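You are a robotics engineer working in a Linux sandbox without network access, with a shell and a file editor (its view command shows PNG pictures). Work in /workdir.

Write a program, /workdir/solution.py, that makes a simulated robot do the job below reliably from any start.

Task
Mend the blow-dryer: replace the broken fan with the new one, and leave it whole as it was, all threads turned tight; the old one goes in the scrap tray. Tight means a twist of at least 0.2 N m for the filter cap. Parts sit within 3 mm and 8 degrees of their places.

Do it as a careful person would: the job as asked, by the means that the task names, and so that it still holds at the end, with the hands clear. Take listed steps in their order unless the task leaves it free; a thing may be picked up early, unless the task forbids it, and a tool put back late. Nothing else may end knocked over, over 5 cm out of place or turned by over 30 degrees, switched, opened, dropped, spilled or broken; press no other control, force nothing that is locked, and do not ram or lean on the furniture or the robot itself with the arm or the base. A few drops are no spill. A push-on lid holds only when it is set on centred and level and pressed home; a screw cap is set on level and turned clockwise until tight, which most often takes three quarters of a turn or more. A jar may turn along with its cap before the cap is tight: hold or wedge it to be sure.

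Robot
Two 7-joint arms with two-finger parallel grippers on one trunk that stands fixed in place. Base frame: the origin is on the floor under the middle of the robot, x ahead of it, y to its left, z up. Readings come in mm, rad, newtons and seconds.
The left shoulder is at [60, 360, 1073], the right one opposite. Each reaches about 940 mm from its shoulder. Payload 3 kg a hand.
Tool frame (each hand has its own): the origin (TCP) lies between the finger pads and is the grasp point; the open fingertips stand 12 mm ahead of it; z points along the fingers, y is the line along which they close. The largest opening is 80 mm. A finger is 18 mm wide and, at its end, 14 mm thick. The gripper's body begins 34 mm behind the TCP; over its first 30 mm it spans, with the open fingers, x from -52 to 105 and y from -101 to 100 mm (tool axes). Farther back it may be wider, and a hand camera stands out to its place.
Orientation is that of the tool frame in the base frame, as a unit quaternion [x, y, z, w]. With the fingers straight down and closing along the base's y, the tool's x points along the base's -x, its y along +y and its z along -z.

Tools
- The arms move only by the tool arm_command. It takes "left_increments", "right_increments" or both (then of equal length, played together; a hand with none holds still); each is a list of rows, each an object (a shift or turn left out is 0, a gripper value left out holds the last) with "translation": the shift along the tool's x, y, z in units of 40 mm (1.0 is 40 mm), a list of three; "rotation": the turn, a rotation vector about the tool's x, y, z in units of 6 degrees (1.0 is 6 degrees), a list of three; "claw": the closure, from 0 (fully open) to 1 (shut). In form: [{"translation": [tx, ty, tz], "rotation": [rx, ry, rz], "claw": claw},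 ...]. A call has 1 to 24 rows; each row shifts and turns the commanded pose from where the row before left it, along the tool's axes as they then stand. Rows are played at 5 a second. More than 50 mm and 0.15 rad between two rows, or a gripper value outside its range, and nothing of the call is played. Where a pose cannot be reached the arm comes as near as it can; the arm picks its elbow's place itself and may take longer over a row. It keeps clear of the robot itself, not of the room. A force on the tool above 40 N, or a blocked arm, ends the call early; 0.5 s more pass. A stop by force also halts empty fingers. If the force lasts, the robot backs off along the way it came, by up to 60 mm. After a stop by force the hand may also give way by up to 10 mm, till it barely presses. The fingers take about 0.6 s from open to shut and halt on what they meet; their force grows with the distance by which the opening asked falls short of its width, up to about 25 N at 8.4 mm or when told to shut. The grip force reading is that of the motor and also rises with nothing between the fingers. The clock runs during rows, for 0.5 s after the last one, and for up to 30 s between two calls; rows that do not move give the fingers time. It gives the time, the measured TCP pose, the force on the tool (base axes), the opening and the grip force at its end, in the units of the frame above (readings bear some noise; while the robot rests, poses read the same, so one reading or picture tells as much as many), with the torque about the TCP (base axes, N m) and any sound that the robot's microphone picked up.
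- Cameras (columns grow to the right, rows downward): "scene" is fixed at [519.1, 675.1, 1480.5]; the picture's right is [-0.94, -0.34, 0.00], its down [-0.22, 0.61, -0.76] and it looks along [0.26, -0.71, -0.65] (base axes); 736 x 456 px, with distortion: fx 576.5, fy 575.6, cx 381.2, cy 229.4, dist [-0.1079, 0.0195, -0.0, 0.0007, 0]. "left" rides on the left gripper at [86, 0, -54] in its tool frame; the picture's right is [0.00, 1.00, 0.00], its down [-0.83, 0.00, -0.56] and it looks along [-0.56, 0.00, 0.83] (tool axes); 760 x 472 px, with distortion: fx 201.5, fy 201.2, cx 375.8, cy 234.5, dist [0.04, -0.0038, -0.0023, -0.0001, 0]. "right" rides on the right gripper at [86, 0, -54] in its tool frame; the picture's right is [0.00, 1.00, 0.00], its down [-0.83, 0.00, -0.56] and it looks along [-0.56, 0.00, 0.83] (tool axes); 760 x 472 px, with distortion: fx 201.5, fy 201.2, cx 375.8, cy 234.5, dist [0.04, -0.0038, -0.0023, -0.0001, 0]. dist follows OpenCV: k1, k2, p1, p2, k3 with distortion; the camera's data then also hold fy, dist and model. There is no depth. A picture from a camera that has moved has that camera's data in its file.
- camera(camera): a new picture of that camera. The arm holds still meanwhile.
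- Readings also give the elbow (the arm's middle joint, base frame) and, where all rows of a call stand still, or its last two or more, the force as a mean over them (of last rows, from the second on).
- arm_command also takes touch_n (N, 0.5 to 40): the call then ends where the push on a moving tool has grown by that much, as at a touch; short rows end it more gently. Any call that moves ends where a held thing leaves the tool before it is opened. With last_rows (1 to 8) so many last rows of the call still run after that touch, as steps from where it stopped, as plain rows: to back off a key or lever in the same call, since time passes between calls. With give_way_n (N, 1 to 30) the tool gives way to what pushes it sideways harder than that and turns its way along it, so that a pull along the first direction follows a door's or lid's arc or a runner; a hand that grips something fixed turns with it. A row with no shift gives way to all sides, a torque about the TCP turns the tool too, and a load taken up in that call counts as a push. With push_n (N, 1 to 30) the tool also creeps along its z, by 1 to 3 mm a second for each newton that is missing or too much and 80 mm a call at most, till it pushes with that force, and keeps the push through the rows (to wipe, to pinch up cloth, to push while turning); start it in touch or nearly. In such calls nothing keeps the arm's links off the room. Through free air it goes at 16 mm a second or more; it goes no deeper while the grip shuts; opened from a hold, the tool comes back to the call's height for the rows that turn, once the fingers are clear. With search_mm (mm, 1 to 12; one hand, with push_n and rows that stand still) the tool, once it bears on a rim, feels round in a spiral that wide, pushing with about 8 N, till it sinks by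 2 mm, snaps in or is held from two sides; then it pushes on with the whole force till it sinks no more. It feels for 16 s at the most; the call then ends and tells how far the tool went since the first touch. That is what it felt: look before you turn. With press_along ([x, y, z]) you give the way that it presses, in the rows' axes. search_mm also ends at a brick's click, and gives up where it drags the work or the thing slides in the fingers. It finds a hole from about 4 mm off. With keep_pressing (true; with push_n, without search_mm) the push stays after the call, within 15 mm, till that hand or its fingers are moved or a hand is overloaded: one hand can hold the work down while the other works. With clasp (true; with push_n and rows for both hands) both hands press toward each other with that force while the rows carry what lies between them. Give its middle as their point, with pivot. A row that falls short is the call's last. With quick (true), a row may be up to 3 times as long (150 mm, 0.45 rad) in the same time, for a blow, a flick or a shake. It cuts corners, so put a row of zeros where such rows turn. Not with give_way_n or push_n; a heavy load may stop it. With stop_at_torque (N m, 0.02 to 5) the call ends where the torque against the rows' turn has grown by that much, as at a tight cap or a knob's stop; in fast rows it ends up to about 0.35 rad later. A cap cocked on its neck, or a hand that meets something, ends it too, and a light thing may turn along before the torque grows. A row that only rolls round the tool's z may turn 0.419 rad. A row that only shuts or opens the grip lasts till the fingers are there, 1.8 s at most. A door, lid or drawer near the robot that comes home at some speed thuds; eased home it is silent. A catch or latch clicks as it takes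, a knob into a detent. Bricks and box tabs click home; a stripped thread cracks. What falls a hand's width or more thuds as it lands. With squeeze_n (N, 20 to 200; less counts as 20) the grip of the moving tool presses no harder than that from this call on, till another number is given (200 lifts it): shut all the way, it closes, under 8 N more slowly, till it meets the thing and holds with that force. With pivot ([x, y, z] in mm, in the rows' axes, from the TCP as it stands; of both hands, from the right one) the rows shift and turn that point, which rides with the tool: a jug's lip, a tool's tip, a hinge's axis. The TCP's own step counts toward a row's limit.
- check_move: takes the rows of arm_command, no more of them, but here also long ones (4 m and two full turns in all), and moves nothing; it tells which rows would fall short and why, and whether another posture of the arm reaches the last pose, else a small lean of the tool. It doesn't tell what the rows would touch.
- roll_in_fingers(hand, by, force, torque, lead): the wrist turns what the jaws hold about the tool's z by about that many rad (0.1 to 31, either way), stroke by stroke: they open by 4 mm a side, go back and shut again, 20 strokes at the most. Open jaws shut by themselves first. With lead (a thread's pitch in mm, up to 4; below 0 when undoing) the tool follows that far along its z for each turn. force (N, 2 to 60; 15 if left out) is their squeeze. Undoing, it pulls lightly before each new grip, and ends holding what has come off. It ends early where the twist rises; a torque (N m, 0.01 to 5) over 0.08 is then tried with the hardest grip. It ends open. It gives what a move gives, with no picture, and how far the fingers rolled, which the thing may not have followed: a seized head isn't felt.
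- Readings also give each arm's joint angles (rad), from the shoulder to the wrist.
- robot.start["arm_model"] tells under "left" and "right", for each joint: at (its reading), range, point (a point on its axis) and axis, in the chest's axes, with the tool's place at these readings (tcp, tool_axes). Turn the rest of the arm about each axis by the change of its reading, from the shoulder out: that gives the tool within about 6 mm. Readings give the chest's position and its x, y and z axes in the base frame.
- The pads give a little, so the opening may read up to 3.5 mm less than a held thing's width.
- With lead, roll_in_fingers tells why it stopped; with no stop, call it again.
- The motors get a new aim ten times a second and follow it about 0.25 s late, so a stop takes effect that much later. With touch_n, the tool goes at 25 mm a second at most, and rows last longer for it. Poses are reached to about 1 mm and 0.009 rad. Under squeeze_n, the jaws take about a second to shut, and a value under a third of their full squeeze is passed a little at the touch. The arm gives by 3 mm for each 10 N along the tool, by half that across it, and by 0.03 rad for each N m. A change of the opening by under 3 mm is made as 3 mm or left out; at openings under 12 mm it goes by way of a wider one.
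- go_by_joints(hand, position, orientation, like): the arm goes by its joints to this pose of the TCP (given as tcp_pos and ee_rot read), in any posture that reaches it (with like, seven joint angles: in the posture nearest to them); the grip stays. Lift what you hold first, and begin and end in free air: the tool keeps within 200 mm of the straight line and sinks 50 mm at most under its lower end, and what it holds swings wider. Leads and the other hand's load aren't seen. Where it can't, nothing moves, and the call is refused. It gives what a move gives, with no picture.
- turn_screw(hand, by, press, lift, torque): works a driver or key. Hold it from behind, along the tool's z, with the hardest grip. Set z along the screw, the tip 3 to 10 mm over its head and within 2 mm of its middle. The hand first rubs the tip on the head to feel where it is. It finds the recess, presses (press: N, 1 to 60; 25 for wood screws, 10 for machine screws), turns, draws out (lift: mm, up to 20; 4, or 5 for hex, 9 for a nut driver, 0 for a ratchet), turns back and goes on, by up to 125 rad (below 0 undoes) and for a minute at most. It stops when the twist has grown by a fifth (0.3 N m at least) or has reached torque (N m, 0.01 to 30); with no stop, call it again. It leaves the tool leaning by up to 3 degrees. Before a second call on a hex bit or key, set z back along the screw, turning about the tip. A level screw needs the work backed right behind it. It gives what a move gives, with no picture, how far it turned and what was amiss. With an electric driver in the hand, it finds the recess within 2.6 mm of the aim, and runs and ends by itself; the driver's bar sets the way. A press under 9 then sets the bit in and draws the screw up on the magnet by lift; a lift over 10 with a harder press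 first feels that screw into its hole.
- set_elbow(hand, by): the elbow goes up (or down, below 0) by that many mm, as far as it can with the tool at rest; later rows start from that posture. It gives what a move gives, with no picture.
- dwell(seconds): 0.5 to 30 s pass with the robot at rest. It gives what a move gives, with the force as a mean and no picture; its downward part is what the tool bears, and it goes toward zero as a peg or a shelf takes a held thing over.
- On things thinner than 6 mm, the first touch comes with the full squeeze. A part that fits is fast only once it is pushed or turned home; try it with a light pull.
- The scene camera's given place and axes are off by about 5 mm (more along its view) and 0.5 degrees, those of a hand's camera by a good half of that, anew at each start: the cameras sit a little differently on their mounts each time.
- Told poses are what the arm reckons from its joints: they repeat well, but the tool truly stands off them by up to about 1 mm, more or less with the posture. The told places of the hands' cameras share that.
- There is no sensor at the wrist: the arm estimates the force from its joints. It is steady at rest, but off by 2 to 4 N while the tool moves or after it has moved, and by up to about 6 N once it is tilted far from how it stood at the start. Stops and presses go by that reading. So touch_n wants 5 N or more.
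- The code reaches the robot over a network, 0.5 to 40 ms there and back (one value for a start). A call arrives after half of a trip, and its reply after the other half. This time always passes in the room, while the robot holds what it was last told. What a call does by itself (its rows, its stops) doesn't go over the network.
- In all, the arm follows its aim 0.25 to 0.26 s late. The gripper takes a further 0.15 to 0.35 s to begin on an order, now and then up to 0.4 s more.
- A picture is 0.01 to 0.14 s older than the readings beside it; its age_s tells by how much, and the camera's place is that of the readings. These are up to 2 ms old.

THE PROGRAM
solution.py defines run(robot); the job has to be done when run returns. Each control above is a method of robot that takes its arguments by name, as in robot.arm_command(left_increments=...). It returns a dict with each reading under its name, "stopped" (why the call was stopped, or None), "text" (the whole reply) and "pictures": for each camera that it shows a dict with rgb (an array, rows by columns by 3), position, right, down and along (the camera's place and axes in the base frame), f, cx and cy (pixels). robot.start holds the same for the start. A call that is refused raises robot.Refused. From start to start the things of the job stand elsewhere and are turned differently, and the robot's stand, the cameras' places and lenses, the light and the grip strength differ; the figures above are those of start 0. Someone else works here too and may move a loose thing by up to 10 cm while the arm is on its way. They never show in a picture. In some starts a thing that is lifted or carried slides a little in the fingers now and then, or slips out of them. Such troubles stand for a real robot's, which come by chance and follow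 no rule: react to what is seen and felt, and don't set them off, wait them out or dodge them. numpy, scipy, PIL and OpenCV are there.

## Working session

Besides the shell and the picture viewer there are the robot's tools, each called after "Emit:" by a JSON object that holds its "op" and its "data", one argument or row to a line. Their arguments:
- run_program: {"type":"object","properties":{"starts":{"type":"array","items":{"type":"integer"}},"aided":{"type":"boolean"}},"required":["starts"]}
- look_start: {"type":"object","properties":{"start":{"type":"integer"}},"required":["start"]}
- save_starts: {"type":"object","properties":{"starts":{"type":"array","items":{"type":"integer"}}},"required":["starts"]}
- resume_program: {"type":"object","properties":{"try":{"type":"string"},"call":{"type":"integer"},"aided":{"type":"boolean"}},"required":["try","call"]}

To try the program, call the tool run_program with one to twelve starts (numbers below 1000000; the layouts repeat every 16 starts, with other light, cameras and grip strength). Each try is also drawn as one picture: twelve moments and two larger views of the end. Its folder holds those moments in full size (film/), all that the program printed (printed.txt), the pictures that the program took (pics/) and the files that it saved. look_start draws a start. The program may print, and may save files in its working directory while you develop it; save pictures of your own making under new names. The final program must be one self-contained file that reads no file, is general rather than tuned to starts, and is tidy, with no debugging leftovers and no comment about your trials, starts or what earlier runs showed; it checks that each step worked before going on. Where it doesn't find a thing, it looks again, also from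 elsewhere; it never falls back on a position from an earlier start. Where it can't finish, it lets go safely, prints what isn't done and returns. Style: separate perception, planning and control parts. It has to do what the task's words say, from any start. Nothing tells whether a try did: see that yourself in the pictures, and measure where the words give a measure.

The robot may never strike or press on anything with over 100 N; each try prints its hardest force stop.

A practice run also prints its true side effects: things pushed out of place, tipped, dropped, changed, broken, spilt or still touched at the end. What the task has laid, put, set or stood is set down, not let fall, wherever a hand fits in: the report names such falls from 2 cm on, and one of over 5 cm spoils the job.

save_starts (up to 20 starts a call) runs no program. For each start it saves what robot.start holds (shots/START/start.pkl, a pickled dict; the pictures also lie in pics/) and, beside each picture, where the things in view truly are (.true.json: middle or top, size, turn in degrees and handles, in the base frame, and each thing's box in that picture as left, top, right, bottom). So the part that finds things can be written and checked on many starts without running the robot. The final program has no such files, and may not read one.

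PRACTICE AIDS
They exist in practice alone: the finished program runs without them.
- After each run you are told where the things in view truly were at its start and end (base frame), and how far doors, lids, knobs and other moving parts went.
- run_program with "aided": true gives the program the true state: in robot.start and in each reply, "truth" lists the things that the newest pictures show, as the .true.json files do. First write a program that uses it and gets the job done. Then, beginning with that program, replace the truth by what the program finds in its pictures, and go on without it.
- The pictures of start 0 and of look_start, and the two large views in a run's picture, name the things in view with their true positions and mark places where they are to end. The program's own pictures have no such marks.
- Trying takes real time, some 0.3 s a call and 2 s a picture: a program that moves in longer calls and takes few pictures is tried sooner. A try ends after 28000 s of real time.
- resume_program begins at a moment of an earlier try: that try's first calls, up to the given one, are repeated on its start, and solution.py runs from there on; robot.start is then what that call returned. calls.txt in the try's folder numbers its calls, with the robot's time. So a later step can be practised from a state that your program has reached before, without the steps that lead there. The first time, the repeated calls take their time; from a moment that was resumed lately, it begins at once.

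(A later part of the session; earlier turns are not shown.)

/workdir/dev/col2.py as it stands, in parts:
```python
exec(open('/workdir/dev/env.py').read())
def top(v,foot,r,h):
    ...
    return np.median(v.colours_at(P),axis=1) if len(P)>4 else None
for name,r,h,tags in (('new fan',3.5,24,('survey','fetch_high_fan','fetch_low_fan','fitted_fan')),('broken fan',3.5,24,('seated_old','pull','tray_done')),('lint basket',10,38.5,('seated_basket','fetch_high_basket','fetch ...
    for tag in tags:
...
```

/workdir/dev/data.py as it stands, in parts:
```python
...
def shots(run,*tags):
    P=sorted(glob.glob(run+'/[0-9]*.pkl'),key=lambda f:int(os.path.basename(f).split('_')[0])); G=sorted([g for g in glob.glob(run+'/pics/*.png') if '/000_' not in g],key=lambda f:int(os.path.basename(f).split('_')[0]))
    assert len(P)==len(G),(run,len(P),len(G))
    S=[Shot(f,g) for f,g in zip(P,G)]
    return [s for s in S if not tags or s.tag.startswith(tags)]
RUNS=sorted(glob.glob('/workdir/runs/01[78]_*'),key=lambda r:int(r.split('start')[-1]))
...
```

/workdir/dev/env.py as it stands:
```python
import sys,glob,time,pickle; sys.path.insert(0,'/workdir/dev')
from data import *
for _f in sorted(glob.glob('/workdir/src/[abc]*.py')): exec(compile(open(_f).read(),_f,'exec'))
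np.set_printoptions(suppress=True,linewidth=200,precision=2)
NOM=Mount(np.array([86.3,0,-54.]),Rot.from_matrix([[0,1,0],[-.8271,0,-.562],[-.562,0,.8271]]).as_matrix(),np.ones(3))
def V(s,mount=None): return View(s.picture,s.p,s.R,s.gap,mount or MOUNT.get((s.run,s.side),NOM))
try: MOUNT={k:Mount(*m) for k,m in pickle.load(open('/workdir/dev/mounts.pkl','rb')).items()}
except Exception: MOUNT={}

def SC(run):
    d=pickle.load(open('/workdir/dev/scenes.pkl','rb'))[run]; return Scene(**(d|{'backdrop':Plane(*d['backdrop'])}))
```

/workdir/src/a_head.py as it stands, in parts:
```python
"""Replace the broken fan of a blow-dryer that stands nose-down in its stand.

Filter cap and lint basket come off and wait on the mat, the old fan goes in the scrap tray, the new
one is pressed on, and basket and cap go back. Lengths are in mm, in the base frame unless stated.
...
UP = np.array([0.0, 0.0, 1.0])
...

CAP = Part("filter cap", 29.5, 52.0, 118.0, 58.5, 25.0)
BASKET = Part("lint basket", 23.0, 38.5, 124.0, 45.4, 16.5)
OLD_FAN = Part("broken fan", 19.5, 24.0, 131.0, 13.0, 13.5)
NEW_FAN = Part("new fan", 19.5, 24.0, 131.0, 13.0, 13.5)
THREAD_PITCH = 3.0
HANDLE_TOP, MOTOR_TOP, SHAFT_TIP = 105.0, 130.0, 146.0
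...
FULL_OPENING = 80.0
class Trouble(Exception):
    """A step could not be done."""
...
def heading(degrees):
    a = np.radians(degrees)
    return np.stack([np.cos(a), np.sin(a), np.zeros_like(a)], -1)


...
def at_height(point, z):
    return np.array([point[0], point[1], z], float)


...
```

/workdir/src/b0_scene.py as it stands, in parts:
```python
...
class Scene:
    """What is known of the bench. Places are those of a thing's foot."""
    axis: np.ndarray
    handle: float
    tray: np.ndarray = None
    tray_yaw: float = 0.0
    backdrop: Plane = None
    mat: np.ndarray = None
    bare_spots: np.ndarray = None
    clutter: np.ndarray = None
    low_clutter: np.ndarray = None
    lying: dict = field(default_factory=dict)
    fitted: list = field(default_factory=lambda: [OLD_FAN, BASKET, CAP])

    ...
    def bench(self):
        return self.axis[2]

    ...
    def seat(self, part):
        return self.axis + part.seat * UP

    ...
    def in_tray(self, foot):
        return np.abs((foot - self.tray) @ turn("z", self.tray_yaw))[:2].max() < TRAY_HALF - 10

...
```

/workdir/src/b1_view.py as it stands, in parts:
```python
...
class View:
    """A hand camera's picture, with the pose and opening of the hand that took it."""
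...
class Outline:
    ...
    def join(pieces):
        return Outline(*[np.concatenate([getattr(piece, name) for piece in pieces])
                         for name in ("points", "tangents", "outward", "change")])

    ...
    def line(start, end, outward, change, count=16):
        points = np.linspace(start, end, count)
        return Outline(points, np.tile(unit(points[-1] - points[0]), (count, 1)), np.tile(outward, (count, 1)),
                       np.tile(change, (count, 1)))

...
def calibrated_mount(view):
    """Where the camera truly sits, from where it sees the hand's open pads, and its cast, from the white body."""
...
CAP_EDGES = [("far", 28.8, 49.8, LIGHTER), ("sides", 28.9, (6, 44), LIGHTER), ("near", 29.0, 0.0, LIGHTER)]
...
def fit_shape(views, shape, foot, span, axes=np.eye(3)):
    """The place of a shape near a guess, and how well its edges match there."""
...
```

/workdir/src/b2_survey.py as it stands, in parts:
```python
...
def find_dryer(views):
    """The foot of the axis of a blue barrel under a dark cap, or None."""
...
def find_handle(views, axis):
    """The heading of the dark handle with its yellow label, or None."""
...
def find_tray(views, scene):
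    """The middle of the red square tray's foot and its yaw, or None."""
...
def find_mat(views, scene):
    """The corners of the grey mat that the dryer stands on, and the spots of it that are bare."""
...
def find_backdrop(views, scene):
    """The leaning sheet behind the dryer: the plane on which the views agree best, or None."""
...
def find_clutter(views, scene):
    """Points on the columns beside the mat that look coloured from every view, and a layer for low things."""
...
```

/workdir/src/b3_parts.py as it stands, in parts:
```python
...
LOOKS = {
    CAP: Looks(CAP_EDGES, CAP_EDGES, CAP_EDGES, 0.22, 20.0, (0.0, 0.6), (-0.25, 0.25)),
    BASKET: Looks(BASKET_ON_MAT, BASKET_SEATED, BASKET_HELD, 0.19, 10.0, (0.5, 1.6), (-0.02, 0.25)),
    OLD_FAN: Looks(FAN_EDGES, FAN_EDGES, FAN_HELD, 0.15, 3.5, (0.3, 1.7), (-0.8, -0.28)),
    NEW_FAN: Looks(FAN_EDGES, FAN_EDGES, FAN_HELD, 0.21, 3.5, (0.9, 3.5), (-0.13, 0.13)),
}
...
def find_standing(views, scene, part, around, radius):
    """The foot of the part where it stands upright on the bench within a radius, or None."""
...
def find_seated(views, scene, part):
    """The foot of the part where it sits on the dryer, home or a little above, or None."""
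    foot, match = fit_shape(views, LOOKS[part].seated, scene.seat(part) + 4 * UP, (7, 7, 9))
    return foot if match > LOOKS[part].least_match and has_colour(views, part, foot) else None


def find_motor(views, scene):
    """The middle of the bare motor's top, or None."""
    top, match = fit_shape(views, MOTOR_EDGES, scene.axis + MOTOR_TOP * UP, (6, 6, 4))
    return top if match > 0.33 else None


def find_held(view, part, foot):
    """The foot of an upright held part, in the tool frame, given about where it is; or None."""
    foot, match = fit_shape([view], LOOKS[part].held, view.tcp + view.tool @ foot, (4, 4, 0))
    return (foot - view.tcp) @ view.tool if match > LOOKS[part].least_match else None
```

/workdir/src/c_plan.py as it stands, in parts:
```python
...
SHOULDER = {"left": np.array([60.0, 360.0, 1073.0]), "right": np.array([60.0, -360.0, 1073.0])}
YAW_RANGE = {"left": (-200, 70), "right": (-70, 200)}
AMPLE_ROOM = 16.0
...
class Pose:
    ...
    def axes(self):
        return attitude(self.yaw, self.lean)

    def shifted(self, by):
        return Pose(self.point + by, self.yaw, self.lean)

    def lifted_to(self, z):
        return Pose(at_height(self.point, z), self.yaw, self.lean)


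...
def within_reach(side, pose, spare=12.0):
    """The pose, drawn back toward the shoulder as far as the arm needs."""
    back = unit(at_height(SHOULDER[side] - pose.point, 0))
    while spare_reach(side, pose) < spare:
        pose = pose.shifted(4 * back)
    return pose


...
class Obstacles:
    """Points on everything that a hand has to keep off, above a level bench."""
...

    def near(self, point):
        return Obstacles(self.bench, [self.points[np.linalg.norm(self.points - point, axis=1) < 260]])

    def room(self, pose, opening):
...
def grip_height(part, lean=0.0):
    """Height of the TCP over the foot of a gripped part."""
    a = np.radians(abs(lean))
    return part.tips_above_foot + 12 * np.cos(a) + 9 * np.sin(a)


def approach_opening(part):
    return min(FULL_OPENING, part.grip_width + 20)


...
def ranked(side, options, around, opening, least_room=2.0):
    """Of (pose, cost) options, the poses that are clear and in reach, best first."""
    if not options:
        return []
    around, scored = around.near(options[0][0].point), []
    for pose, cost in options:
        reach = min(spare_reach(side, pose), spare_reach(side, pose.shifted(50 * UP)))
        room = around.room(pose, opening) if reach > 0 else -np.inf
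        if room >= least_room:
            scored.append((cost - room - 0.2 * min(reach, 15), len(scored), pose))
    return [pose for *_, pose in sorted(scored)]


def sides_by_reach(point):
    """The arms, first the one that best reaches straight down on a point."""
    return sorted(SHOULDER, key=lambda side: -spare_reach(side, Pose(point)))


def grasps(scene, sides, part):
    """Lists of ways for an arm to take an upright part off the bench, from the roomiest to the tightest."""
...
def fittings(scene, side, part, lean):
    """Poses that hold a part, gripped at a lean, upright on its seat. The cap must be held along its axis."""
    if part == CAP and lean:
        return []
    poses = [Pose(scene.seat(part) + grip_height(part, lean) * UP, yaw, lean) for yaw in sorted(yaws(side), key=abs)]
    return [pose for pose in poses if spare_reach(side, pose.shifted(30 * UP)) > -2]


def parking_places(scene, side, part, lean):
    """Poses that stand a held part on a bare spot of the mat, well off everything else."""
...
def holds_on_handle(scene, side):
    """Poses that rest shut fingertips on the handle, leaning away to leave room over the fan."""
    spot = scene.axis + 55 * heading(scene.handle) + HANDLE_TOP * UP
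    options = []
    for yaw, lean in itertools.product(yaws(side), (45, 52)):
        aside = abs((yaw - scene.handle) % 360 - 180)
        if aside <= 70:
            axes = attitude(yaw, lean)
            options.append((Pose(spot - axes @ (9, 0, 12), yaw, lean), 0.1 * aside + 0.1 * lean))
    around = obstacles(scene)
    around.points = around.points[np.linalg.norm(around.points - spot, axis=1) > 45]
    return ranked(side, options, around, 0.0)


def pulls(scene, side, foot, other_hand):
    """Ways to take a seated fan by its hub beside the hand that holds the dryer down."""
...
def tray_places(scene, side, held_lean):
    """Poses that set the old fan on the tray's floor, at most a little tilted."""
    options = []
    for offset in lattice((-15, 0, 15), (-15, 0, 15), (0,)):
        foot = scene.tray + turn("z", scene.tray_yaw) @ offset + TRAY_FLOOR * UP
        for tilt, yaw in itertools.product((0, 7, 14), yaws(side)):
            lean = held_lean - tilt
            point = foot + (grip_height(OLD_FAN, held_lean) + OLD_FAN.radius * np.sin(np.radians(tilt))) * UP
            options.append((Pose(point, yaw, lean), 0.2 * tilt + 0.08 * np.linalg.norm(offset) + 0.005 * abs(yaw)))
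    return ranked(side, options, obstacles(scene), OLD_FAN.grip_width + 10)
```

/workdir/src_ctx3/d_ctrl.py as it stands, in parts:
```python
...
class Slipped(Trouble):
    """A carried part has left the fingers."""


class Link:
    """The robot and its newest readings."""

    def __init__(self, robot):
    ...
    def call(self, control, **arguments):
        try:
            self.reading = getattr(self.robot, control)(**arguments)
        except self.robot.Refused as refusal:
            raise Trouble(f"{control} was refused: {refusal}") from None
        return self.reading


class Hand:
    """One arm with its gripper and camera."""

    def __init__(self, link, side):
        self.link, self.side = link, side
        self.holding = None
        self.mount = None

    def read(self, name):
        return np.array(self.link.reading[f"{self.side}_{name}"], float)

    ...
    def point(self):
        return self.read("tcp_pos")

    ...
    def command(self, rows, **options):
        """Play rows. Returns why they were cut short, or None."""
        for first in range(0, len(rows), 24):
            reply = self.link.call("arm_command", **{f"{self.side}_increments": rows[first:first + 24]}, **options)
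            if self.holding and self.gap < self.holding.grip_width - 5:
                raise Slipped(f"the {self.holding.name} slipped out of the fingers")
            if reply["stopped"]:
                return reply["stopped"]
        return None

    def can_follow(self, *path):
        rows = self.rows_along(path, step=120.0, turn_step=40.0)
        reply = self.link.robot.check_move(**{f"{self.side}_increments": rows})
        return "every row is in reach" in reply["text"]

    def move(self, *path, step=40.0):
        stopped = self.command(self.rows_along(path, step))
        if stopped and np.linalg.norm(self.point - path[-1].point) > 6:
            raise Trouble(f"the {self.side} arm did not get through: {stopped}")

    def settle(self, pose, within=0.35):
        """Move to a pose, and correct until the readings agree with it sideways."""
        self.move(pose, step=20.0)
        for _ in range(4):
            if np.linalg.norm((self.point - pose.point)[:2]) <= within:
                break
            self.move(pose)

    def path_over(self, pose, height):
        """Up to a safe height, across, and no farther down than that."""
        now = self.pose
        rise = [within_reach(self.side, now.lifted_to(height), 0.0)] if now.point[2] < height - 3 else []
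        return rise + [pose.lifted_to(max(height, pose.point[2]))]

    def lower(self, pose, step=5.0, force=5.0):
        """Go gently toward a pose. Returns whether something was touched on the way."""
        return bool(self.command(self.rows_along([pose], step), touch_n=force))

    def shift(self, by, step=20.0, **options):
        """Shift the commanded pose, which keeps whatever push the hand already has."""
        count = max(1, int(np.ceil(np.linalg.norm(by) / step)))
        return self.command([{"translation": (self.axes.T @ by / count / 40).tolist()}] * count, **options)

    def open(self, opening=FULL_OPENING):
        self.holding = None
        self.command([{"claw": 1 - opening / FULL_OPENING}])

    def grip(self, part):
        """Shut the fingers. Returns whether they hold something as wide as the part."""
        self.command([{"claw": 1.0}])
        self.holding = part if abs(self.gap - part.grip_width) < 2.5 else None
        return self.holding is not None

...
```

```bash
cd /workdir; python - <<'E'
def sub(f,a,b):
    s=open(f).read(); assert s.count(a)==1,(f,a,s.count(a)); open(f,'w').write(s.replace(a,b))
f='/workdir/src/c_plan.py'
sub(f,'''    def near(self, point):
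        return Obstacles(self.bench, [self.points[np.linalg.norm(self.points - point, axis=1) < 260]])
''','''    def near(self, places):
        middle = np.mean(places, axis=0)
        radius = 260 + np.linalg.norm(places - middle, axis=1).max()
        return Obstacles(self.bench, [self.points[np.linalg.norm(self.points - middle, axis=1) < radius]])
''')
sub(f,"around.near(options[0][0].point), []","around.near([pose.point for pose, _ in options]), []")
s=open(f).read()
s+='''

def tour_poses(scene, side, round_number):
    """Where an arm looks down on the bench from; later rounds look from other places."""
    outward, away = OUTWARD[side], 30 * round_number
    spots = [(-110 - away, 60 - away), (-110 + away, 190), (-15 - away, 185)]
    return [within_reach(side, Pose(scene.axis + (x, outward * y, 250))) for x, y in spots]


def inspection_poses(side, top, round_number):
    """Two poses from which the hand's camera sees the top of the dryer from different sides."""
    pair = ((-70, 0), (-105, -30), (30, -45))[round_number]
    return [within_reach(side, Pose(top + (32 + 6 * round_number) * UP, OUTWARD[side] * yaw), 2) for yaw in pair]


def peck_offsets():
    """Where to try a part that does not go in at once: on the spot, then on two rings round it."""
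    return np.vstack([np.zeros(3), 1.5 * heading(np.arange(0, 360, 60)), 3.0 * heading(np.arange(0, 360, 36))])
'''
s=s.replace('''YAW_RANGE =''','''OUTWARD = {"left": 1, "right": -1}
YAW_RANGE =''')
open(f,'w').write(s)

f='/workdir/src/d_ctrl.py'
sub(f,'''        return self.reading

''','''        return self.reading

    def heard(self, sound):
        return any(line.startswith("heard") and sound in line for line in self.reading["text"].splitlines())

''')
sub(f,'''        self.holding = None
        self.mount = None
''','''        self.mount = None
        self.holding = None
        self.held_lean = 0.0
''')
sub(f,'''            if self.holding and self.gap < self.holding.grip_width - 5:
                raise Slipped(f"the {self.holding.name} slipped out of the fingers")
''','''            self.check_hold()
''')
sub(f,'''    def can_follow(self, *path):''','''    def check_hold(self):
        part = self.holding
        if part and (self.gap < part.grip_width - 5 or "left the tool" in (self.link.reading["stopped"] or "")):
            self.holding = None
            raise Slipped(f"the {part.name} slipped out of the fingers", self.point)

    def can_follow(self, *path):''')
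sub(f,'''    """A carried part has left the fingers."""
''','''    """A carried part has left the fingers."""

    def __init__(self, message, point):
        super().__init__(message)
        self.point = point
''')
sub(f,'''        return rise + [pose.lifted_to(max(height, pose.point[2]))]
''','''        return rise + [within_reach(self.side, pose.lifted_to(max(height, pose.point[2])), 0.0)]
''')
sub(f,'''    def lower(self, pose, step=5.0, force=5.0):''','''    def lower(self, pose, step=5.0, force=6.0):''')
s=open(f).read()
i=s.index('    def grip(self, part):')
s=s[:i]+'''    def take(self, part, pose):
        """Come down round a part and shut the fingers on it."""
        self.open(approach_opening(part))
        self.settle(pose.shifted((part.height - part.tips_above_foot + 10) * UP))
        if self.lower(pose, force=8.0) and self.point[2] > pose.point[2] + 1.5:
            raise Trouble(f"the fingers met something on the way to the {part.name}")
        self.command([{"claw": 1.0}])
        if abs(self.gap - part.grip_width) > 2.5:
            self.open(approach_opening(part))
            raise Trouble(f"the fingers did not get hold of the {part.name}")
        self.holding, self.held_lean = part, pose.lean

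    def let_go(self, opening, rise):
        self.open(opening)
        self.move(within_reach(self.side, self.pose.shifted(rise * UP), -3.0), step=15.0)

    def screw(self, way, torque, goal):
        """Turn what the fingers hold along its thread. Returns whether that ended with the goal's words."""
        self.holding = None
        for _ in range(3):
            stopped = self.link.call("roll_in_fingers", hand=self.side, by=16 * way, force=25, torque=torque,
                                     lead=THREAD_PITCH * way)["stopped"]
            if stopped:
                return goal in stopped
        return False

    def look(self):
        picture = self.link.robot.camera(camera=self.side)["pictures"][self.side]
        if self.mount is None and self.gap > FULL_OPENING - 5:
            self.mount = calibrated_mount(View(picture, self.point, self.axes, self.gap))
        return View(picture, self.point, self.axes, self.gap, self.mount)
'''
open(f,'w').write(s)
E
cat > src/e_job.py <<'E'


ATTEMPTS = 5
LOOK_ROUNDS = 3
TIGHT_TORQUE = 0.5
# How far above its seat a part is still clear of the dryer, and below what height it counts as gone in.
ENTRY = {NEW_FAN: (18.0, 8.0), BASKET: (34.0, 4.5), CAP: (48.0, 9.0)}


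class Job:
    """The steps of the repair. Each checks its own result and is tried again after a trouble."""

    def __init__(self, robot):
        self.link = Link(robot)
        self.hands = {side: Hand(self.link, side) for side in SHOULDER}
        self.scene = None
        self.worker = None

    def run(self):
        steps = [("find the dryer, the tray and the new fan", self.survey, None),
                 ("take off the filter cap", self.set_aside, CAP),
                 ("take out the lint basket", self.set_aside, BASKET),
                 ("put the broken fan in the scrap tray", self.scrap, OLD_FAN),
                 ("press the new fan on", self.put_on, NEW_FAN),
                 ("put the lint basket back", self.put_on, BASKET),
                 ("screw the filter cap tight", self.put_on, CAP)]
        try:
            while steps:
                self.persist(*steps[0][1:])
                steps.pop(0)
            print("The blow-dryer is mended.")
        except Trouble as trouble:
            print(f"Stopped because {trouble}. Not done: {'; '.join(words for words, *_ in steps)}.")
        self.withdraw()

    def persist(self, step, part):
        if part is None:
            return step()
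        for attempt in range(1, ATTEMPTS + 1):
            try:
                return step(part)
            except Trouble as trouble:
                if attempt == ATTEMPTS:
                    raise
                print(f"Trying again because {trouble}.")
                self.recover(part, trouble)

    def recover(self, part, trouble):
        """Get back to empty hands, knowing where the part is."""
        try:
            for hand in self.hands.values():
                if hand.holding:
                    self.park(hand)
        except Slipped as slip:
            trouble = slip
        for hand in self.hands.values():
            hand.move(*hand.path_over(hand.pose, self.height))
        if isinstance(trouble, Slipped):
            self.track_down(part, trouble.point)

    def withdraw(self):
        for hand in self.hands.values():
            try:
                if hand.holding:
                    self.park(hand)
                self.rest(hand)
            except Trouble as trouble:
                print(f"The {hand.side} hand could not be cleared because {trouble}.")

    # Moving about

    @property
    def height(self):
        """The height at which a hand passes over everything."""
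        return self.scene.bench + 215 if self.scene else 1050.0

    def rest(self, hand):
        home = Pose(np.array([480.0, 380.0 * OUTWARD[hand.side], 1050.0]))
        if np.linalg.norm(hand.point - home.point) > 20:
            hand.move(*hand.path_over(home, self.height))

    def use(self, side):
        """One hand, with the other out of its way."""
        for hand in self.hands.values():
            if hand.side != side:
                self.rest(hand)
        return self.hands[side]

    def travel(self, hand, pose):
        hand.move(*hand.path_over(pose, self.height), pose)

    def first_reachable(self, hand, poses, purpose):
        for pose in poses[:15]:
            if hand.can_follow(*hand.path_over(pose, self.height), pose):
                return pose
        raise Trouble(f"the {hand.side} hand has no clear way to {purpose}")

    # Looking

    def survey(self):
        views, axis = [], None
        for x, y in ((600, 200), (560, 130), (620, 330)):
            for hand in self.hands.values():
                hand.move(Pose(np.array([x, y * OUTWARD[hand.side], 1070.0])))
            views += [hand.look() for hand in self.hands.values()]
            axis = find_dryer(views)
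            if axis is not None:
                break
        else:
            raise Trouble("the dryer was not found")
        scene = self.scene = Scene(axis, 0.0)
        self.worker = self.hands[sides_by_reach(scene.seat(CAP) + 60 * UP)[0]]
        for round_number in range(LOOK_ROUNDS):
            views += self.tour(round_number)
            scene.axis = fit_shape(views, CAP_EDGES, scene.seat(CAP), (5, 5, 5))[0] - CAP.seat * UP
            scene.axis = self.inspect(CAP) - CAP.seat * UP
            missing = describe_bench(views, scene)
            if not missing:
                return
        raise Trouble(f"{missing} was not found")

    def tour(self, round_number):
        """Pictures of the whole bench from above; the working hand takes the last of them."""
        views = []
        for hand in sorted(self.hands.values(), key=lambda hand: hand is self.worker):
            self.use(hand.side)
            for pose in tour_poses(self.scene, hand.side, round_number):
                self.travel(hand, pose)
                views.append(hand.look())
        return views

    def look_at_dryer(self, part):
        """The foot of a part on the dryer, or with no part the motor's top; None if it is not seen there."""
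        hand, scene = self.use(self.worker.side), self.scene
        top = scene.axis + (part.seat + part.height if part else SHAFT_TIP - 10) * UP
        for round_number in range(LOOK_ROUNDS):
            views = []
            for pose in inspection_poses(hand.side, top, round_number):
                if np.linalg.norm((hand.point - pose.point)[:2]) < 40:
                    hand.move(pose)
                else:
                    self.travel(hand, pose)
                hand.open()
                views.append(hand.look())
            found = find_seated(views, scene, part) if part else find_motor(views, scene)
            if found is not None:
                return found
        return None

    def inspect(self, part):
        found = self.look_at_dryer(part)
        if found is None:
            raise Trouble(f"the {part.name if part else 'bare motor'} was not seen on the dryer")
        return found

    def search(self, part):
        """Look over the whole bench for a part that is not where it was."""
        for round_number in range(LOOK_ROUNDS):
            foot = find_standing(self.tour(round_number), self.scene, part, self.scene.axis, 330)
            if foot is not None:
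                self.scene.lying[part] = foot
                return
        raise Trouble(f"the {part.name} was not found standing on the bench")

    def track_down(self, part, lost_at):
        """Find a part that slipped, on the dryer or on the bench."""
        scene = self.scene
        scene.lying.pop(part, None)
        if part in scene.fitted:
            scene.fitted.remove(part)
        if np.linalg.norm((lost_at - scene.axis)[:2]) < 45 and self.look_at_dryer(part) is not None:
            scene.fitted.append(part)
        else:
            self.search(part)

    def has_stayed(self, hand, part, within):
        """Look for a part on the bench, note where it is, and tell whether that is where it was."""
        before = self.scene.lying[part]
        foot = find_standing([hand.look()], self.scene, part, before, 20)
        if foot is None:
            self.search(part)
            return False
        self.scene.lying[part] = foot
        return np.linalg.norm(foot - before) < within

    def tray_has_stayed(self, hand):
        scene, before = self.scene, self.scene.tray
        found = find_tray([hand.look()], scene)
        if found is None:
            found = find_tray(self.tour(1), scene)
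            if found is None:
                raise Trouble("the scrap tray was not found")
            scene.tray, scene.tray_yaw = found
            return False
        scene.tray, scene.tray_yaw = found
        return np.linalg.norm(scene.tray - before) < 8

    # Taking and setting down

    def take_off(self, part):
        """Lift a part off the dryer. Returns the hand that holds it."""
        foot = self.inspect(part)
        hand = self.pull_off(part, foot) if part in (OLD_FAN, NEW_FAN) else self.lift_off(part, foot)
        self.scene.fitted.remove(part)
        return hand

    def lift_off(self, part, foot):
        hand = self.worker
        hand.take(part, Pose(foot + grip_height(part) * UP))
        if part == CAP:
            if not hand.screw(-1, 0.8, "come off"):
                hand.open()
                raise Trouble("the filter cap did not come off its thread")
            hand.holding = part
        hand.move(within_reach(hand.side, hand.pose.lifted_to(self.height - 5), -3.0), step=10.0)
        return hand

    def pull_off(self, part, foot):
        """One hand holds the dryer down by its handle while the other pulls the fan off its shaft."""
        sides = sorted(SHOULDER, key=lambda side: -OUTWARD[side] * heading(self.scene.handle)[1])
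        holder, puller = self.use(sides[0]), self.hands[sides[1]]
        hold = self.first_reachable(holder, holds_on_handle(self.scene, holder.side), "the handle")
        pull = self.first_reachable(puller, pulls(self.scene, puller.side, foot, hold), f"the {part.name}")
        holder.move(*holder.path_over(hold, self.height))
        holder.open(0.0)
        holder.move(hold.shifted(15 * UP))
        try:
            if not holder.lower(hold.shifted(-10 * UP), step=3.0) or holder.point[2] > hold.point[2] + 6:
                raise Trouble("the handle was not felt in its place")
            holder.shift(-5 * UP, step=2.0)
            puller.open(approach_opening(part))
            self.travel(puller, pull.shifted(28 * UP))
            puller.take(part, pull)
            puller.shift(32 * UP, step=3.0)
            if not self.link.heard("pop") and puller.lift_force < -7:
                puller.lower(pull, force=8.0)
                puller.open(approach_opening(part))
                raise Trouble(f"the {part.name} did not come off its shaft")
            puller.move(within_reach(puller.side, puller.pose.shifted(15 * UP), 2.0))
        finally:
            holder.move(hold.shifted(30 * UP - 20 * hold.axes[:, 2]))
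            self.rest(holder)
        return puller

    def fetch(self, part, sides):
        """Take a part off the bench, following it if it has been moved. Returns the hand, still at the bench."""
        scene = self.scene
        for _ in range(ATTEMPTS):
            hand, pose = self.plan_grasp(part, sides)
            planned_at = scene.lying[part]
            hand.move(*hand.path_over(pose, self.height))
            if not self.has_stayed(hand, part, 8):
                continue
            hand.open(approach_opening(part))
            hand.move(pose.shifted(45 * UP))
            if self.has_stayed(hand, part, 4):
                hand.take(part, pose.shifted(scene.lying[part] - planned_at))
                return hand
        raise Trouble(f"the {part.name} did not stay in one place")

    def plan_grasp(self, part, sides):
        for side, poses in grasps(self.scene, sides, part):
            for pose in poses[:8]:
                hand = self.use(side)
                if hand.can_follow(*hand.path_over(pose, self.height), pose):
                    return hand, pose
        raise Trouble(f"there is no room to take the {part.name}")

    def set_down(self, hand, pose, opening):
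        """Lower the held part until it stands, and let go of it."""
        part = hand.holding
        hand.move(pose.shifted(25 * UP))
        for _ in range(3):
            touched = hand.lower(pose.shifted(-10 * UP), step=4.0)
            if touched and hand.point[2] < pose.point[2] + 15:
                self.scene.lying[part] = at_height(pose.point, self.scene.bench)
                return hand.let_go(opening, 60)
        raise Trouble(f"the {part.name} was not felt to stand")

    def park(self, hand):
        part = hand.holding
        places = parking_places(self.scene, hand.side, part, hand.held_lean)
        pose = self.first_reachable(hand, places, "a bare spot on the mat")
        hand.move(*hand.path_over(pose, self.height))
        self.set_down(hand, pose, approach_opening(part))

    # The steps

    def set_aside(self, part):
        if part in self.scene.fitted:
            hand = self.take_off(part)
            self.park(hand)
            self.has_stayed(hand, part, 8)

    def scrap(self, part):
        scene = self.scene
        if part in scene.lying and scene.in_tray(scene.lying[part]):
            return
        hand = self.take_off(part) if part in scene.fitted else self.fetch(part, sides_by_reach(scene.tray + 200 * UP))
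        scene.lying.pop(part, None)
        for _ in range(ATTEMPTS):
            pose = self.first_reachable(self.use(hand.side), tray_places(scene, hand.side, hand.held_lean), "the tray")
            hand.move(*hand.path_over(pose, self.height - 15))
            if self.tray_has_stayed(hand):
                hand.move(pose.shifted(85 * UP))
                if self.tray_has_stayed(hand):
                    break
        else:
            raise Trouble("the scrap tray did not stay in one place")
        self.set_down(hand, pose, part.grip_width + 10)
        hand.move(pose.shifted(90 * UP))
        self.tray_has_stayed(hand)
        self.has_stayed(hand, part, 8)
        if not scene.in_tray(scene.lying[part]):
            raise Trouble(f"the {part.name} is beside the tray")

    def put_on(self, part):
        scene = self.scene
        self.set_aside(part)
        if scene.target is None:
            scene.target = self.inspect(scene.fitted[-1] if scene.fitted else None)
        hand = self.fetch(part, sorted(SHOULDER, key=lambda side: side != self.worker.side))
        gripped = find_held(hand.look(), part, (scene.lying.pop(part) - hand.point) @ hand.axes)
        hand.move(hand.pose.shifted(40 * UP), step=15.0)
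        poses = fittings(scene, hand.side, part, hand.held_lean) if hand is self.worker else []
        if gripped is None or not poses:
            raise Trouble(f"the {part.name} has to be gripped anew")
        self.insert(part, poses[0], gripped)
        scene.fitted.append(part)
        scene.target = None
        fast = self.press_home() if part == NEW_FAN else part == BASKET or hand.screw(1, TIGHT_TORQUE, "torque asked")
        hand.let_go(approach_opening(part), part.height + 10)
        if not fast:
            raise Trouble(f"the {part.name} did not get fast")
        foot = self.inspect(part)
        if np.linalg.norm(foot - scene.seat(part)) > 3.5:
            raise Trouble(f"the {part.name} does not sit in its place")
        scene.target = foot

    def insert(self, part, pose, gripped):
        """Lower the held part into its seat, trying round about if it comes to rest on a rim."""
        hand, (clear, gone_in) = self.worker, ENTRY[part]
        hand.move(*hand.path_over(pose, pose.point[2] + clear + 12))
        carried = find_held(hand.look(), part, gripped)
        if carried is None or np.linalg.norm(carried - gripped) > 2.0:
            raise Trouble(f"the {part.name} has slid in the fingers")
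        foot = at_height(self.scene.target, self.scene.seat(part)[2])
        pose = Pose(foot - pose.axes @ (carried + gripped) / 2, pose.yaw, pose.lean)
        for offset in peck_offsets():
            hand.settle(pose.shifted(offset + clear * UP))
            hand.lower(pose.shifted(offset - 8 * UP), step=3.0, force=5.0)
            if hand.point[2] < pose.point[2] + gone_in:
                return
            hand.move(hand.pose.lifted_to(pose.point[2] + clear), step=6.0)
        self.scene.target = None
        raise Trouble(f"the {part.name} did not go in")

    def press_home(self):
        """Push the held fan down its shaft. Returns whether it snapped on."""
        hand, snapped = self.worker, self.link.heard("snap")
        for _ in range(16):
            if snapped or hand.lift_force > 32:
                break
            hand.shift(-2 * UP)
            snapped = self.link.heard("snap")
        hand.shift(max(hand.lift_force, 0.0) / 2.2 * UP)
        return snapped


def run(robot):
    Job(robot).run()
E
cat >> src/b3_parts.py <<'E'


def describe_bench(views, scene):
    """Fill in the scene round a dryer whose axis is known. Returns the name of the first thing not found."""
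    scene.handle = find_handle(views, scene.axis)
    if scene.handle is None:
        return "the handle"
    tray = find_tray(views, scene)
    if tray is None:
        return "the scrap tray"
    scene.tray, scene.tray_yaw = tray
    scene.backdrop = find_backdrop(views, scene)
    if scene.backdrop is None:
        return "the leaflet"
    mat = find_mat(views, scene)
    if mat is None:
        return "the mat"
    scene.mat, scene.bare_spots = mat
    scene.clutter, scene.low_clutter = find_clutter(views, scene)
    fan = find_standing(views, scene, NEW_FAN, scene.axis, 330)
    if fan is None:
        return "the new fan"
    scene.lying[NEW_FAN] = fan
    return None
E
python - <<'E'
def sub(f,a,b):
    s=open(f).read(); assert s.count(a)==1,(f,a,s.count(a)); open(f,'w').write(s.replace(a,b))
sub('/workdir/src/b0_scene.py','''    tray: np.ndarray = None
''','''    target: np.ndarray = None
    tray: np.ndarray = None
''')
E
cat > dev/x6.py <<'E'
exec(open('/workdir/dev/env.py').read())
for run in RUNS:
    c=at_height(shots(run,'seated_cap')[0].foot('filter cap'),740); t=time.time()
    A=[V(s) for s in shots(run,'wide','survey')]; sc=Scene(c,0); m=describe_bench(A,sc)
    fan=next(s.foot('new fan') for s in shots(run,'wide','survey') if 'new fan' in s.T)
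    out=[run[-7:],m,sc.lying[NEW_FAN]-fan if not m else None,round(time.time()-t,1)]
    sc.fitted=[]
    for part,tags in ((NEW_FAN,'fan'),(BASKET,'basket'),(CAP,'cap')):
        for s in shots(run,'fetch_high_'+tags,'fetch_low_'+tags,'parked_'+tags):
            f=find_standing([V(s)],sc,part,s.foot(part.name)+(3,3,0),20)
            out.append(None if f is None else round(np.linalg.norm((f-s.foot(part.name))[:2]),1))
        P,O=shots(run,'picked_'+tags),shots(run,'over_'+tags)
        if P and O:
            p,o=P[0],O[0]; g=find_held(V(p),part,(p.foot(part.name)-p.p+(1,0,0))@p.R); k=find_held(V(o),part,g) if g is not None else None
            out.append((None if g is None else (g-(p.foot(part.name)-p.p)@p.R)[:2].round(1),None if k is None else (k-g)[:2].round(1)))
    for s in shots(run,'tray_done'):
        f=find_standing([V(s)],sc,OLD_FAN,s.foot('broken fan'),20); out.append(('old',None if f is None else (f-s.foot('broken fan'))[:2].round(1)))
    print(*[str(o).replace('array','') for o in out])
E
python dev/x6.py
```

```text
_start1 None [-1.83  2.    0.  ] 4.4 2.8 0.6 (None, None) 1.7 2.7 1.7 (([0.4, 0.6]), ([-0.3, -0.2])) 1.2 2.5 1.5 (([0.8, 1.7]), ([ 0.4, -0.6])) ('old', ([ 1.6, -1.8]))
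_start2 None [ 0.19 -0.55  0.  ] 4.2 0.7 0.9 (None, None) 1.2 0.4 1.3 (([0.2, 1.1]), ([-0.1, -0.1])) 1.0 0.6 0.7 (([0.9, 0.2]), ([0.2, 0.7])) ('old', ([ 2.8, -2.3]))
_start3 None [-0.7   0.42  0.  ] 4.2 0.4 18.4 0.5 0.6 1.3 (None, None) 0.1 2.0 2.0 (([-0.1, -0.2]), ([-0.1,  0. ])) 1.0 0.3 0.5 (([-0.3,  0.6]), ([-0.6, -0.8])) ('old', ([ 0.4, -1.3]))
_start4 None [-1.13  0.85  0.  ] 4.2 0.8 0.4 (([-1.1,  0.1]), ([1.8, 0.1])) 0.7 1.2 1.1 0.4 ('old', ([ 1.9, -2. ]))
_start5 None [-1.53  0.23  0.  ] 4.1 1.0 0.2 (None, None) 2.5 1.6 1.7 (([-0.5, -0.6]), ([0.1, 0.1])) 0.9 0.6 0.4 (([0.7, 0.8]), ([-0.1, -0.8])) ('old', ([1.1, 3.6]))
_start6 None [ 0.74 -0.38  0.  ] 4.2 0.9 0.3 (([-1.5,  0.7]), ([2. , 0.1])) 0.9 0.2 0.8 (([-0.3,  0.7]), ([-0.4, -0. ])) 0.5 0.9 0.6 (([0.3, 1.5]), ([-0.2, -0.7])) ('old', ([ 2.3, -2.2]))
_start7 None [ 0.53 -0.18  0.  ] 4.2 1.4 2.0 (([-2.6, -1.5]), ([2.6, 0.8])) 1.7 0.3 0.6 (([ 0.4, -0.6]), ([-0.4, -0.1])) 0.6 1.1 0.9 (([1.2, 0.6]), ([ 0. , -0.4])) ('old', ([ 1.2, -1.7]))
_start8 None [0.47 0.63 0.  ] 4.4 1.0 0.3 (([-1.6, -0.4]), ([ 1.9, -0.4])) 2.6 0.7 0.9 (([-0.3, -0.4]), ([-0.2, -0.3])) 1.6 1.0 1.0 (([1.1, 0.3]), ([-0.6, -0.4])) ('old', ([ 1.9, -1.6]))
_start9 None [ 0.11 -0.06  0.  ] 4.3 1.4 0.7 (None, None) 0.5 0.4 1.0 (([-0.2,  0.2]), ([ 0.3, -0.2])) 0.5 0.2 0.3 (([0.5, 1.5]), ([-0.4, -1.1])) ('old', ([ 2.4, -1.5]))
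start10 None [-0.59 -1.54  0.  ] 4.3
start11 None [-1.17  1.37  0.  ] 4.2 0.1 1.2 (([-1.5,  0.1]), ([ 2.1, -0.2])) 1.0 2.1 1.0 (([-1.2,  0.1]), ([ 0.2, -0.1])) 1.0 0.7 0.5 ('old', ([3.8, 3.2]))
start12 None [ 0.21 -0.19  0.  ] 4.3 0.7 0.9 (None, None) 0.6 0.8 0.5 (([-2.1, -0.1]), ([ 0.4, -0.3])) 1.1 0.9 1.1 (([-0.6, -0.4]), ([ 0.5, -0.1])) ('old', ([0.8, 3.8]))
start13 None [-0.19 -1.39  0.  ] 4.4 2.5 1.6 (None, None) 0.7 1.2 0.7 (([-1.1,  0.2]), ([-0.2, -0.1])) 1.2 1.9 1.0 (([-0. ,  0.2]), ([ 0.7, -0.5])) ('old', ([ 5.1, -0. ]))
```

```bash
cd /workdir; cat > dev/x7.py <<'E'
exec(open('/workdir/dev/env.py').read())
for part,tags in ((NEW_FAN,'fan'),(BASKET,'basket'),(CAP,'cap')):
    R=[]
    for run in RUNS:
        sc=SC(run); sc.fitted=[]
        P,O,L=shots(run,'picked_'+tags),shots(run,'over_'+tags),shots(run,'fetch_low_'+tags)
        if P and O:
            p,o,l=P[0],O[0],L[-1]; f=find_standing([V(l)],sc,part,l.foot(part.name),20)
            ref=(f-p.p)@p.R*[1,0,1]; v=V(o)
            k,q=fit_shape([v],LOOKS[part].held,v.tcp+v.tool@ref,(4,4,0)); k=(k-v.tcp)@v.tool
            k2,q2=fit_shape([v],LOOKS[part].held,v.tcp+v.tool@ref,(5,5,8)); k2=(k2-v.tcp)@v.tool
            R.append(np.r_[(k-ref)[:2],q,k2-ref,q2,(k-(o.foot(part.name)-o.p)@o.R)[:2]])
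    R=np.array(R); print(part.name,'fixed dx y q | free dx y dz q | err vs truth\n mean',R.mean(0),'\n std ',R.std(0),'\n min ',R.min(0),'\n max ',R.max(0))
E
python dev/x7.py
```

```text
new fan fixed dx y q | free dx y dz q | err vs truth
 mean [ 0.78  0.07  0.42  0.61  0.07  0.15  0.43 -0.3   0.24] 
 std  [0.56 0.33 0.03 2.9  0.29 3.45 0.03 0.5  0.47] 
 min  [ 0.13 -0.65  0.37 -5.68 -0.64 -4.98  0.38 -1.34 -0.45] 
 max  [1.84 0.6  0.46 4.59 0.53 7.67 0.46 0.38 1.15]
lint basket fixed dx y q | free dx y dz q | err vs truth
 mean [-1.51 -0.19  0.28 -0.2  -0.05 -0.84  0.32 -1.13  0.05] 
 std  [0.84 0.3  0.03 0.62 0.14 0.56 0.02 1.17 0.52] 
 min  [-2.99 -0.83  0.24 -1.45 -0.38 -1.63  0.27 -3.37 -0.8 ] 
 max  [-0.39  0.22  0.34  0.72  0.14  0.48  0.34  0.81  1.17]
filter cap fixed dx y q | free dx y dz q | err vs truth
 mean [ 0.02 -0.02  0.34  0.62  0.05 -0.67  0.39 -0.18  0.36] 
 std  [0.6  0.15 0.04 0.48 0.21 0.7  0.02 0.64 0.46] 
 min  [-1.2  -0.21  0.25 -0.04 -0.18 -1.79  0.35 -1.12 -0.57] 
 max  [0.98 0.27 0.39 1.3  0.56 0.73 0.42 0.66 0.85]
```

```bash
cd /workdir; python - <<'E'
def sub(f,a,b):
    s=open(f).read(); assert s.count(a)==1,(f,a,s.count(a)); open(f,'w').write(s.replace(a,b))
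sub('/workdir/src/b3_parts.py','''    """The foot of an upright held part, in the tool frame, given about where it is; or None."""
    foot, match = fit_shape([view], LOOKS[part].held, view.tcp + view.tool @ foot, (4, 4, 0))
''','''    """The foot of an upright held part in the tool frame, or None. One picture does not tell a fan's height."""
    span = (6, 6, 0 if part == NEW_FAN else 8)
    foot, match = fit_shape([view], LOOKS[part].held, view.tcp + view.tool @ foot, span)
''')
f='/workdir/src/e_job.py'
sub(f,'''        gripped = find_held(hand.look(), part, (scene.lying.pop(part) - hand.point) @ hand.axes)
''','''        gripped = (scene.lying.pop(part) - hand.point) @ hand.axes * (1, 0, 1)
''')
sub(f,"if gripped is None or not poses:","if not poses:")
sub(f,"np.linalg.norm(carried - gripped) > 2.0","np.linalg.norm(carried - gripped) > 3.0")
E
cat > dev/spy.py <<'E'


import pickle, traceback, inspect, time
np.set_printoptions(suppress=True,linewidth=200,precision=1)
LOG=open('log.txt','w',buffering=1)
class Spy:
    def __init__(s,robot):
        s.r=robot; s.start=robot.start; s.Refused=robot.Refused; s.known={}; s.last=robot.start; s.note(robot.start); s.calls=0; s.job=None
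    def note(s,rep):
        for t in rep.get('truth') or []:
            if 'centre' in t or 'top' in t: s.known[t['name']]=t
    def log(s,*a): print(s.calls,*a,file=LOG)
    def where(s):
        st=[f for f in inspect.stack(0)[2:] if isinstance(f.frame.f_locals.get('self'),Job) and f.function not in('run','persist','travel')]
        part=next((f.frame.f_locals['part'].name.split()[0] for f in st if f.frame.f_locals.get('part')),'')
        return '-'.join([f.function.replace('_','') for f in st[::-1]][-3:]+[part])
    def __getattr__(s,name):
        def f(**kw):
            rep=getattr(s.r,name)(**kw); s.note(rep); s.calls+=1
            if name=='camera':
                k=kw['camera']; tag=s.where(); pic={a:b for a,b in rep['pictures'][k].items() if a!='rgb'}
                h=s.job.hands.get(k); m=h and h.mount
                pickle.dump(dict(pic=pic,side=k,call=s.calls,tag=tag,p=s.last.get(k+'_tcp_pos'),q=s.last.get(k+'_ee_rot'),gap=s.last.get(k+'_finger_gap'),truth=rep.get('truth'),mount=m and (m.place,m.axes,m.gains)),open(f'{s.calls:03d}_{tag}.pkl','wb'))
                if h and h.holding and rep.get('truth'):
                    t=s.known[h.holding.name]; s.log('   inhand',tag,(np.array(t['centre'])-h.point)@h.axes,'tilt',t['tilt'],'gap',h.gap)
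            elif name=='check_move':
                if 'every row' not in rep['text']: s.log('   check:',s.where(),rep['text'][:160].replace('\n',' '))
            else:
                s.last=rep
                x=[l[:130] for l in rep['text'].split('\n') if not l.startswith(('left','right','chest','time'))]
                if x: s.log('   |',s.where(),x,*[f"{k} {np.array(rep[k+'_tcp_pos'])} F{np.array(rep[k+'_wrist_force'])}" for k in SHOULDER if k+'_increments' in kw or kw.get('hand')==k])
            return rep
        return f
    def foot(s,name):
        t=s.known.get(name)
        return np.full(3,np.nan) if not t else at_height(t['centre'],t['foot_top_z'][0])
SPY=None
def _wrap(name,part_at=None):
    g=globals()[name]
    def f(*a):
        t=time.process_time(); r=g(*a); part=a[part_at] if part_at else None
        err=''
        if r is not None and part and name!='find_held': err=f"err {r-SPY.foot(part.name)} tilt {SPY.known.get(part.name,{}).get('tilt')}"
        if r is None and part: err=f"TRUTH {SPY.foot(part.name)} tilt {SPY.known.get(part.name,{}).get('tilt')}"
        if name=='find_held': err=f'ref {a[2]}'
        SPY.log(name,part.name if part else '',r,err,'q %.2f'%LASTQ[0],'%.1fs'%(time.process_time()-t)); return r
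    globals()[name]=f
LASTQ=[0]
_fs=fit_shape
def fit_shape(*a):
    r=_fs(*a); LASTQ[0]=r[1]; return r
for _n,_p in (('find_standing',2),('find_seated',2),('find_motor',None),('find_held',1),('find_tray',None),('find_dryer',None),('find_handle',None)): _wrap(_n,_p)
def _logged(cls,name):
    g=getattr(cls,name)
    def f(obj,*a,**k):
        r=g(obj,*a,**k); SPY.log(name,*[getattr(x,'name',getattr(x,'side',x)) for x in a if not isinstance(x,list)],'->',r if name!='plan_grasp' else (r[0].side,r[1])); return r
    setattr(cls,name,f)
for _n in ('first_reachable','plan_grasp'): _logged(Job,_n)
_rec=Job.recover
def _recover(obj,part,trouble):
    SPY.log('TROUBLE',trouble); return _rec(obj,part,trouble)
Job.recover=_recover
def run(robot):
    global SPY
    SPY=Spy(robot); job=SPY.job=Job(SPY)
    try: job.run()
    except Exception: print(traceback.format_exc()[-900:])
    SPY.log('END',SPY.last['time'],{k:(v.get('centre') or v.get('top'),v.get('tilt')) for k,v in SPY.known.items() if k.split()[-1] in('cap','fan','basket','tray')})
E
cat > dev/build.sh <<'E'
#!/bin/sh
cd /workdir
if [ "$1" = spy ]; then cat src/*.py dev/spy.py $2 > solution.py; else cat src/*.py > solution.py; fi
python -m pyflakes solution.py 2>/dev/null | head; python -c "import ast;ast.parse(open('/workdir/solution.py').read())"
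E
chmod +x dev/build.sh; dev/build.sh spy; wc -l solution.py
```

```text
1477 solution.py
```

Emit:
{"op": "run_program", "data": {
  "starts": [0,2],
  "aided": true
}}

```text
start 0: the program ran to its end; ended at 188 s after 156 calls; force stops 0; side effects: none; picture: runs/020_start0/film.png
truly, at the start (base frame, mm): new fan middle [661.0, 149.0, 752.0], turned -91.0 degrees; filter cap middle [778.0, 112.0, 884.0], turned -25.0 degrees; scrap tray top [808.0, -18.0, 744.0], turned -90.0 degrees; cord inlet middle [646.0, 355.0, 750.0], turned -90.0 degrees; little pot middle [663.0, -156.0, 753.0], turned -90.0 degrees; capacitor middle [638.0, 435.0, 750.0], turned -90.0 degrees; little pot middle [663.0, -236.0, 753.0], turned -90.0 degrees; little funnel middle [753.0, -116.0, 762.0], turned -90.0 degrees; square lotion bottle middle [758.0, -183.0, 779.0], turned -82.0 degrees; switch block middle [646.0, 506.0, 750.0], turned -90.0 degrees
truly, at the end (base frame, mm): lint basket middle [707.0, 232.0, 759.0], turned -25.0 degrees; new fan middle [661.0, 149.0, 752.0], turned -91.0 degrees; filter cap middle [677.0, 51.0, 766.0], turned -26.0 degrees; broken fan middle [779.0, 113.0, 883.0], turned -25.0 degrees; scrap tray top [808.0, -18.0, 744.0], turned -90.0 degrees; cord inlet middle [646.0, 355.0, 750.0], turned -90.0 degrees; pot lid middle [663.0, -406.0, 746.0], turned -90.0 degrees; little pot middle [663.0, -236.0, 753.0], turned -90.0 degrees; little pot middle [663.0, -156.0, 753.0], turned -90.0 degrees; bottle cap middle [758.0, -456.0, 748.0], turned -90.0 degrees; kit caddy middle [788.0, -321.0, 754.0], turned -90.0 degrees; top shell middle [780.0, 398.0, 763.0], turned -90.0 degrees; square lotion bottle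 middle [758.0, -183.0, 779.0], turned -82.0 degrees
Trying again because the right hand has no clear way to the broken fan.
Trying again because the right hand has no clear way to the broken fan.
Trying again because the right hand has no clear way to the broken fan.
Trying again because the right hand has no clear way to the broken fan.
Stopped because the right hand has no clear way to the broken fan. Not done: put the broken fan in the scrap tray; press the new fan on; put the lint basket back; screw the filter cap tight.

start 2: the program ran to its end; ended at 183 s after 184 calls; force stops 0; side effects: none; picture: runs/020_start2/film.png
truly, at the start (base frame, mm): new fan middle [791.0, 228.0, 752.0], turned -83.0 degrees; filter cap middle [728.0, 62.0, 884.0], turned -25.0 degrees; scrap tray top [758.0, -68.0, 744.0], turned -90.0 degrees; cord inlet middle [596.0, 305.0, 750.0], turned -90.0 degrees; little funnel middle [703.0, -166.0, 762.0], turned -90.0 degrees; little pot middle [613.0, -206.0, 753.0], turned -90.0 degrees; capacitor middle [588.0, 385.0, 750.0], turned -90.0 degrees; square lotion bottle middle [708.0, -233.0, 779.0], turned -82.0 degrees; blow-dryer body middle [750.0, 108.0, 813.0], turned -25.0 degrees; little pot middle [613.0, -286.0, 753.0], turned -90.0 degrees; square shampoo bottle middle [788.0, -166.0, 779.0], turned -82.0 degrees; switch block middle [596.0, 457.0, 750.0], turned -90.0 degrees; scrap tray middle [758.0, -68.0, 753.0], turned -90.0 degrees; top shell middle [730.0, 348.0, 763.0], turned -90.0 degrees; square spray bottle middle [788.0, -233.0, 779.0], turned -82.0 degrees; cold shot button middle [666.0, 457.0, 750.0], turned -90.0 degrees
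truly, at the end (base frame, mm): lint basket middle [627.0, 2.0, 759.0], turned -25.0 degrees; new fan middle [791.0, 228.0, 752.0], turned -83.0 degrees; filter cap middle [638.0, 161.0, 766.0], turned -27.0 degrees; broken fan middle [728.0, 63.0, 883.0], turned -25.0 degrees; scrap tray top [758.0, -68.0, 744.0], turned -90.0 degrees; capacitor middle [588.0, 385.0, 750.0], turned -90.0 degrees; cord inlet middle [596.0, 305.0, 750.0], turned -90.0 degrees; pot lid middle [613.0, -456.0, 746.0], turned -90.0 degrees; little pot middle [613.0, -286.0, 753.0], turned -90.0 degrees; cold shot button middle [666.0, 457.0, 750.0], turned -90.0 degrees; little pot middle [613.0, -206.0, 753.0], turned -90.0 degrees; square lotion bottle middle [708.0, -233.0, 779.0], turned -82.0 degrees; kit caddy middle [738.0, -371.0, 754.0], turned -90.0 degrees; top shell middle [730.0, 348.0, 763.0], turned -90.0 degrees; bottle cap middle [708.0, -506.0, 748.0], turned -90.0 degrees; bottom shell middle [690.0, 543.0, 771.0], turned -90.0 degrees
Trying again because the right hand has no clear way to the broken fan.
Trying again because the right hand has no clear way to the broken fan.
Trying again because the right hand has no clear way to the broken fan.
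Trying again because the right hand has no clear way to the broken fan.
Stopped because the right hand has no clear way to the broken fan. Not done: put the broken fan in the scrap tray; press the new fan on; put the lint basket back; screw the filter cap tight.
```

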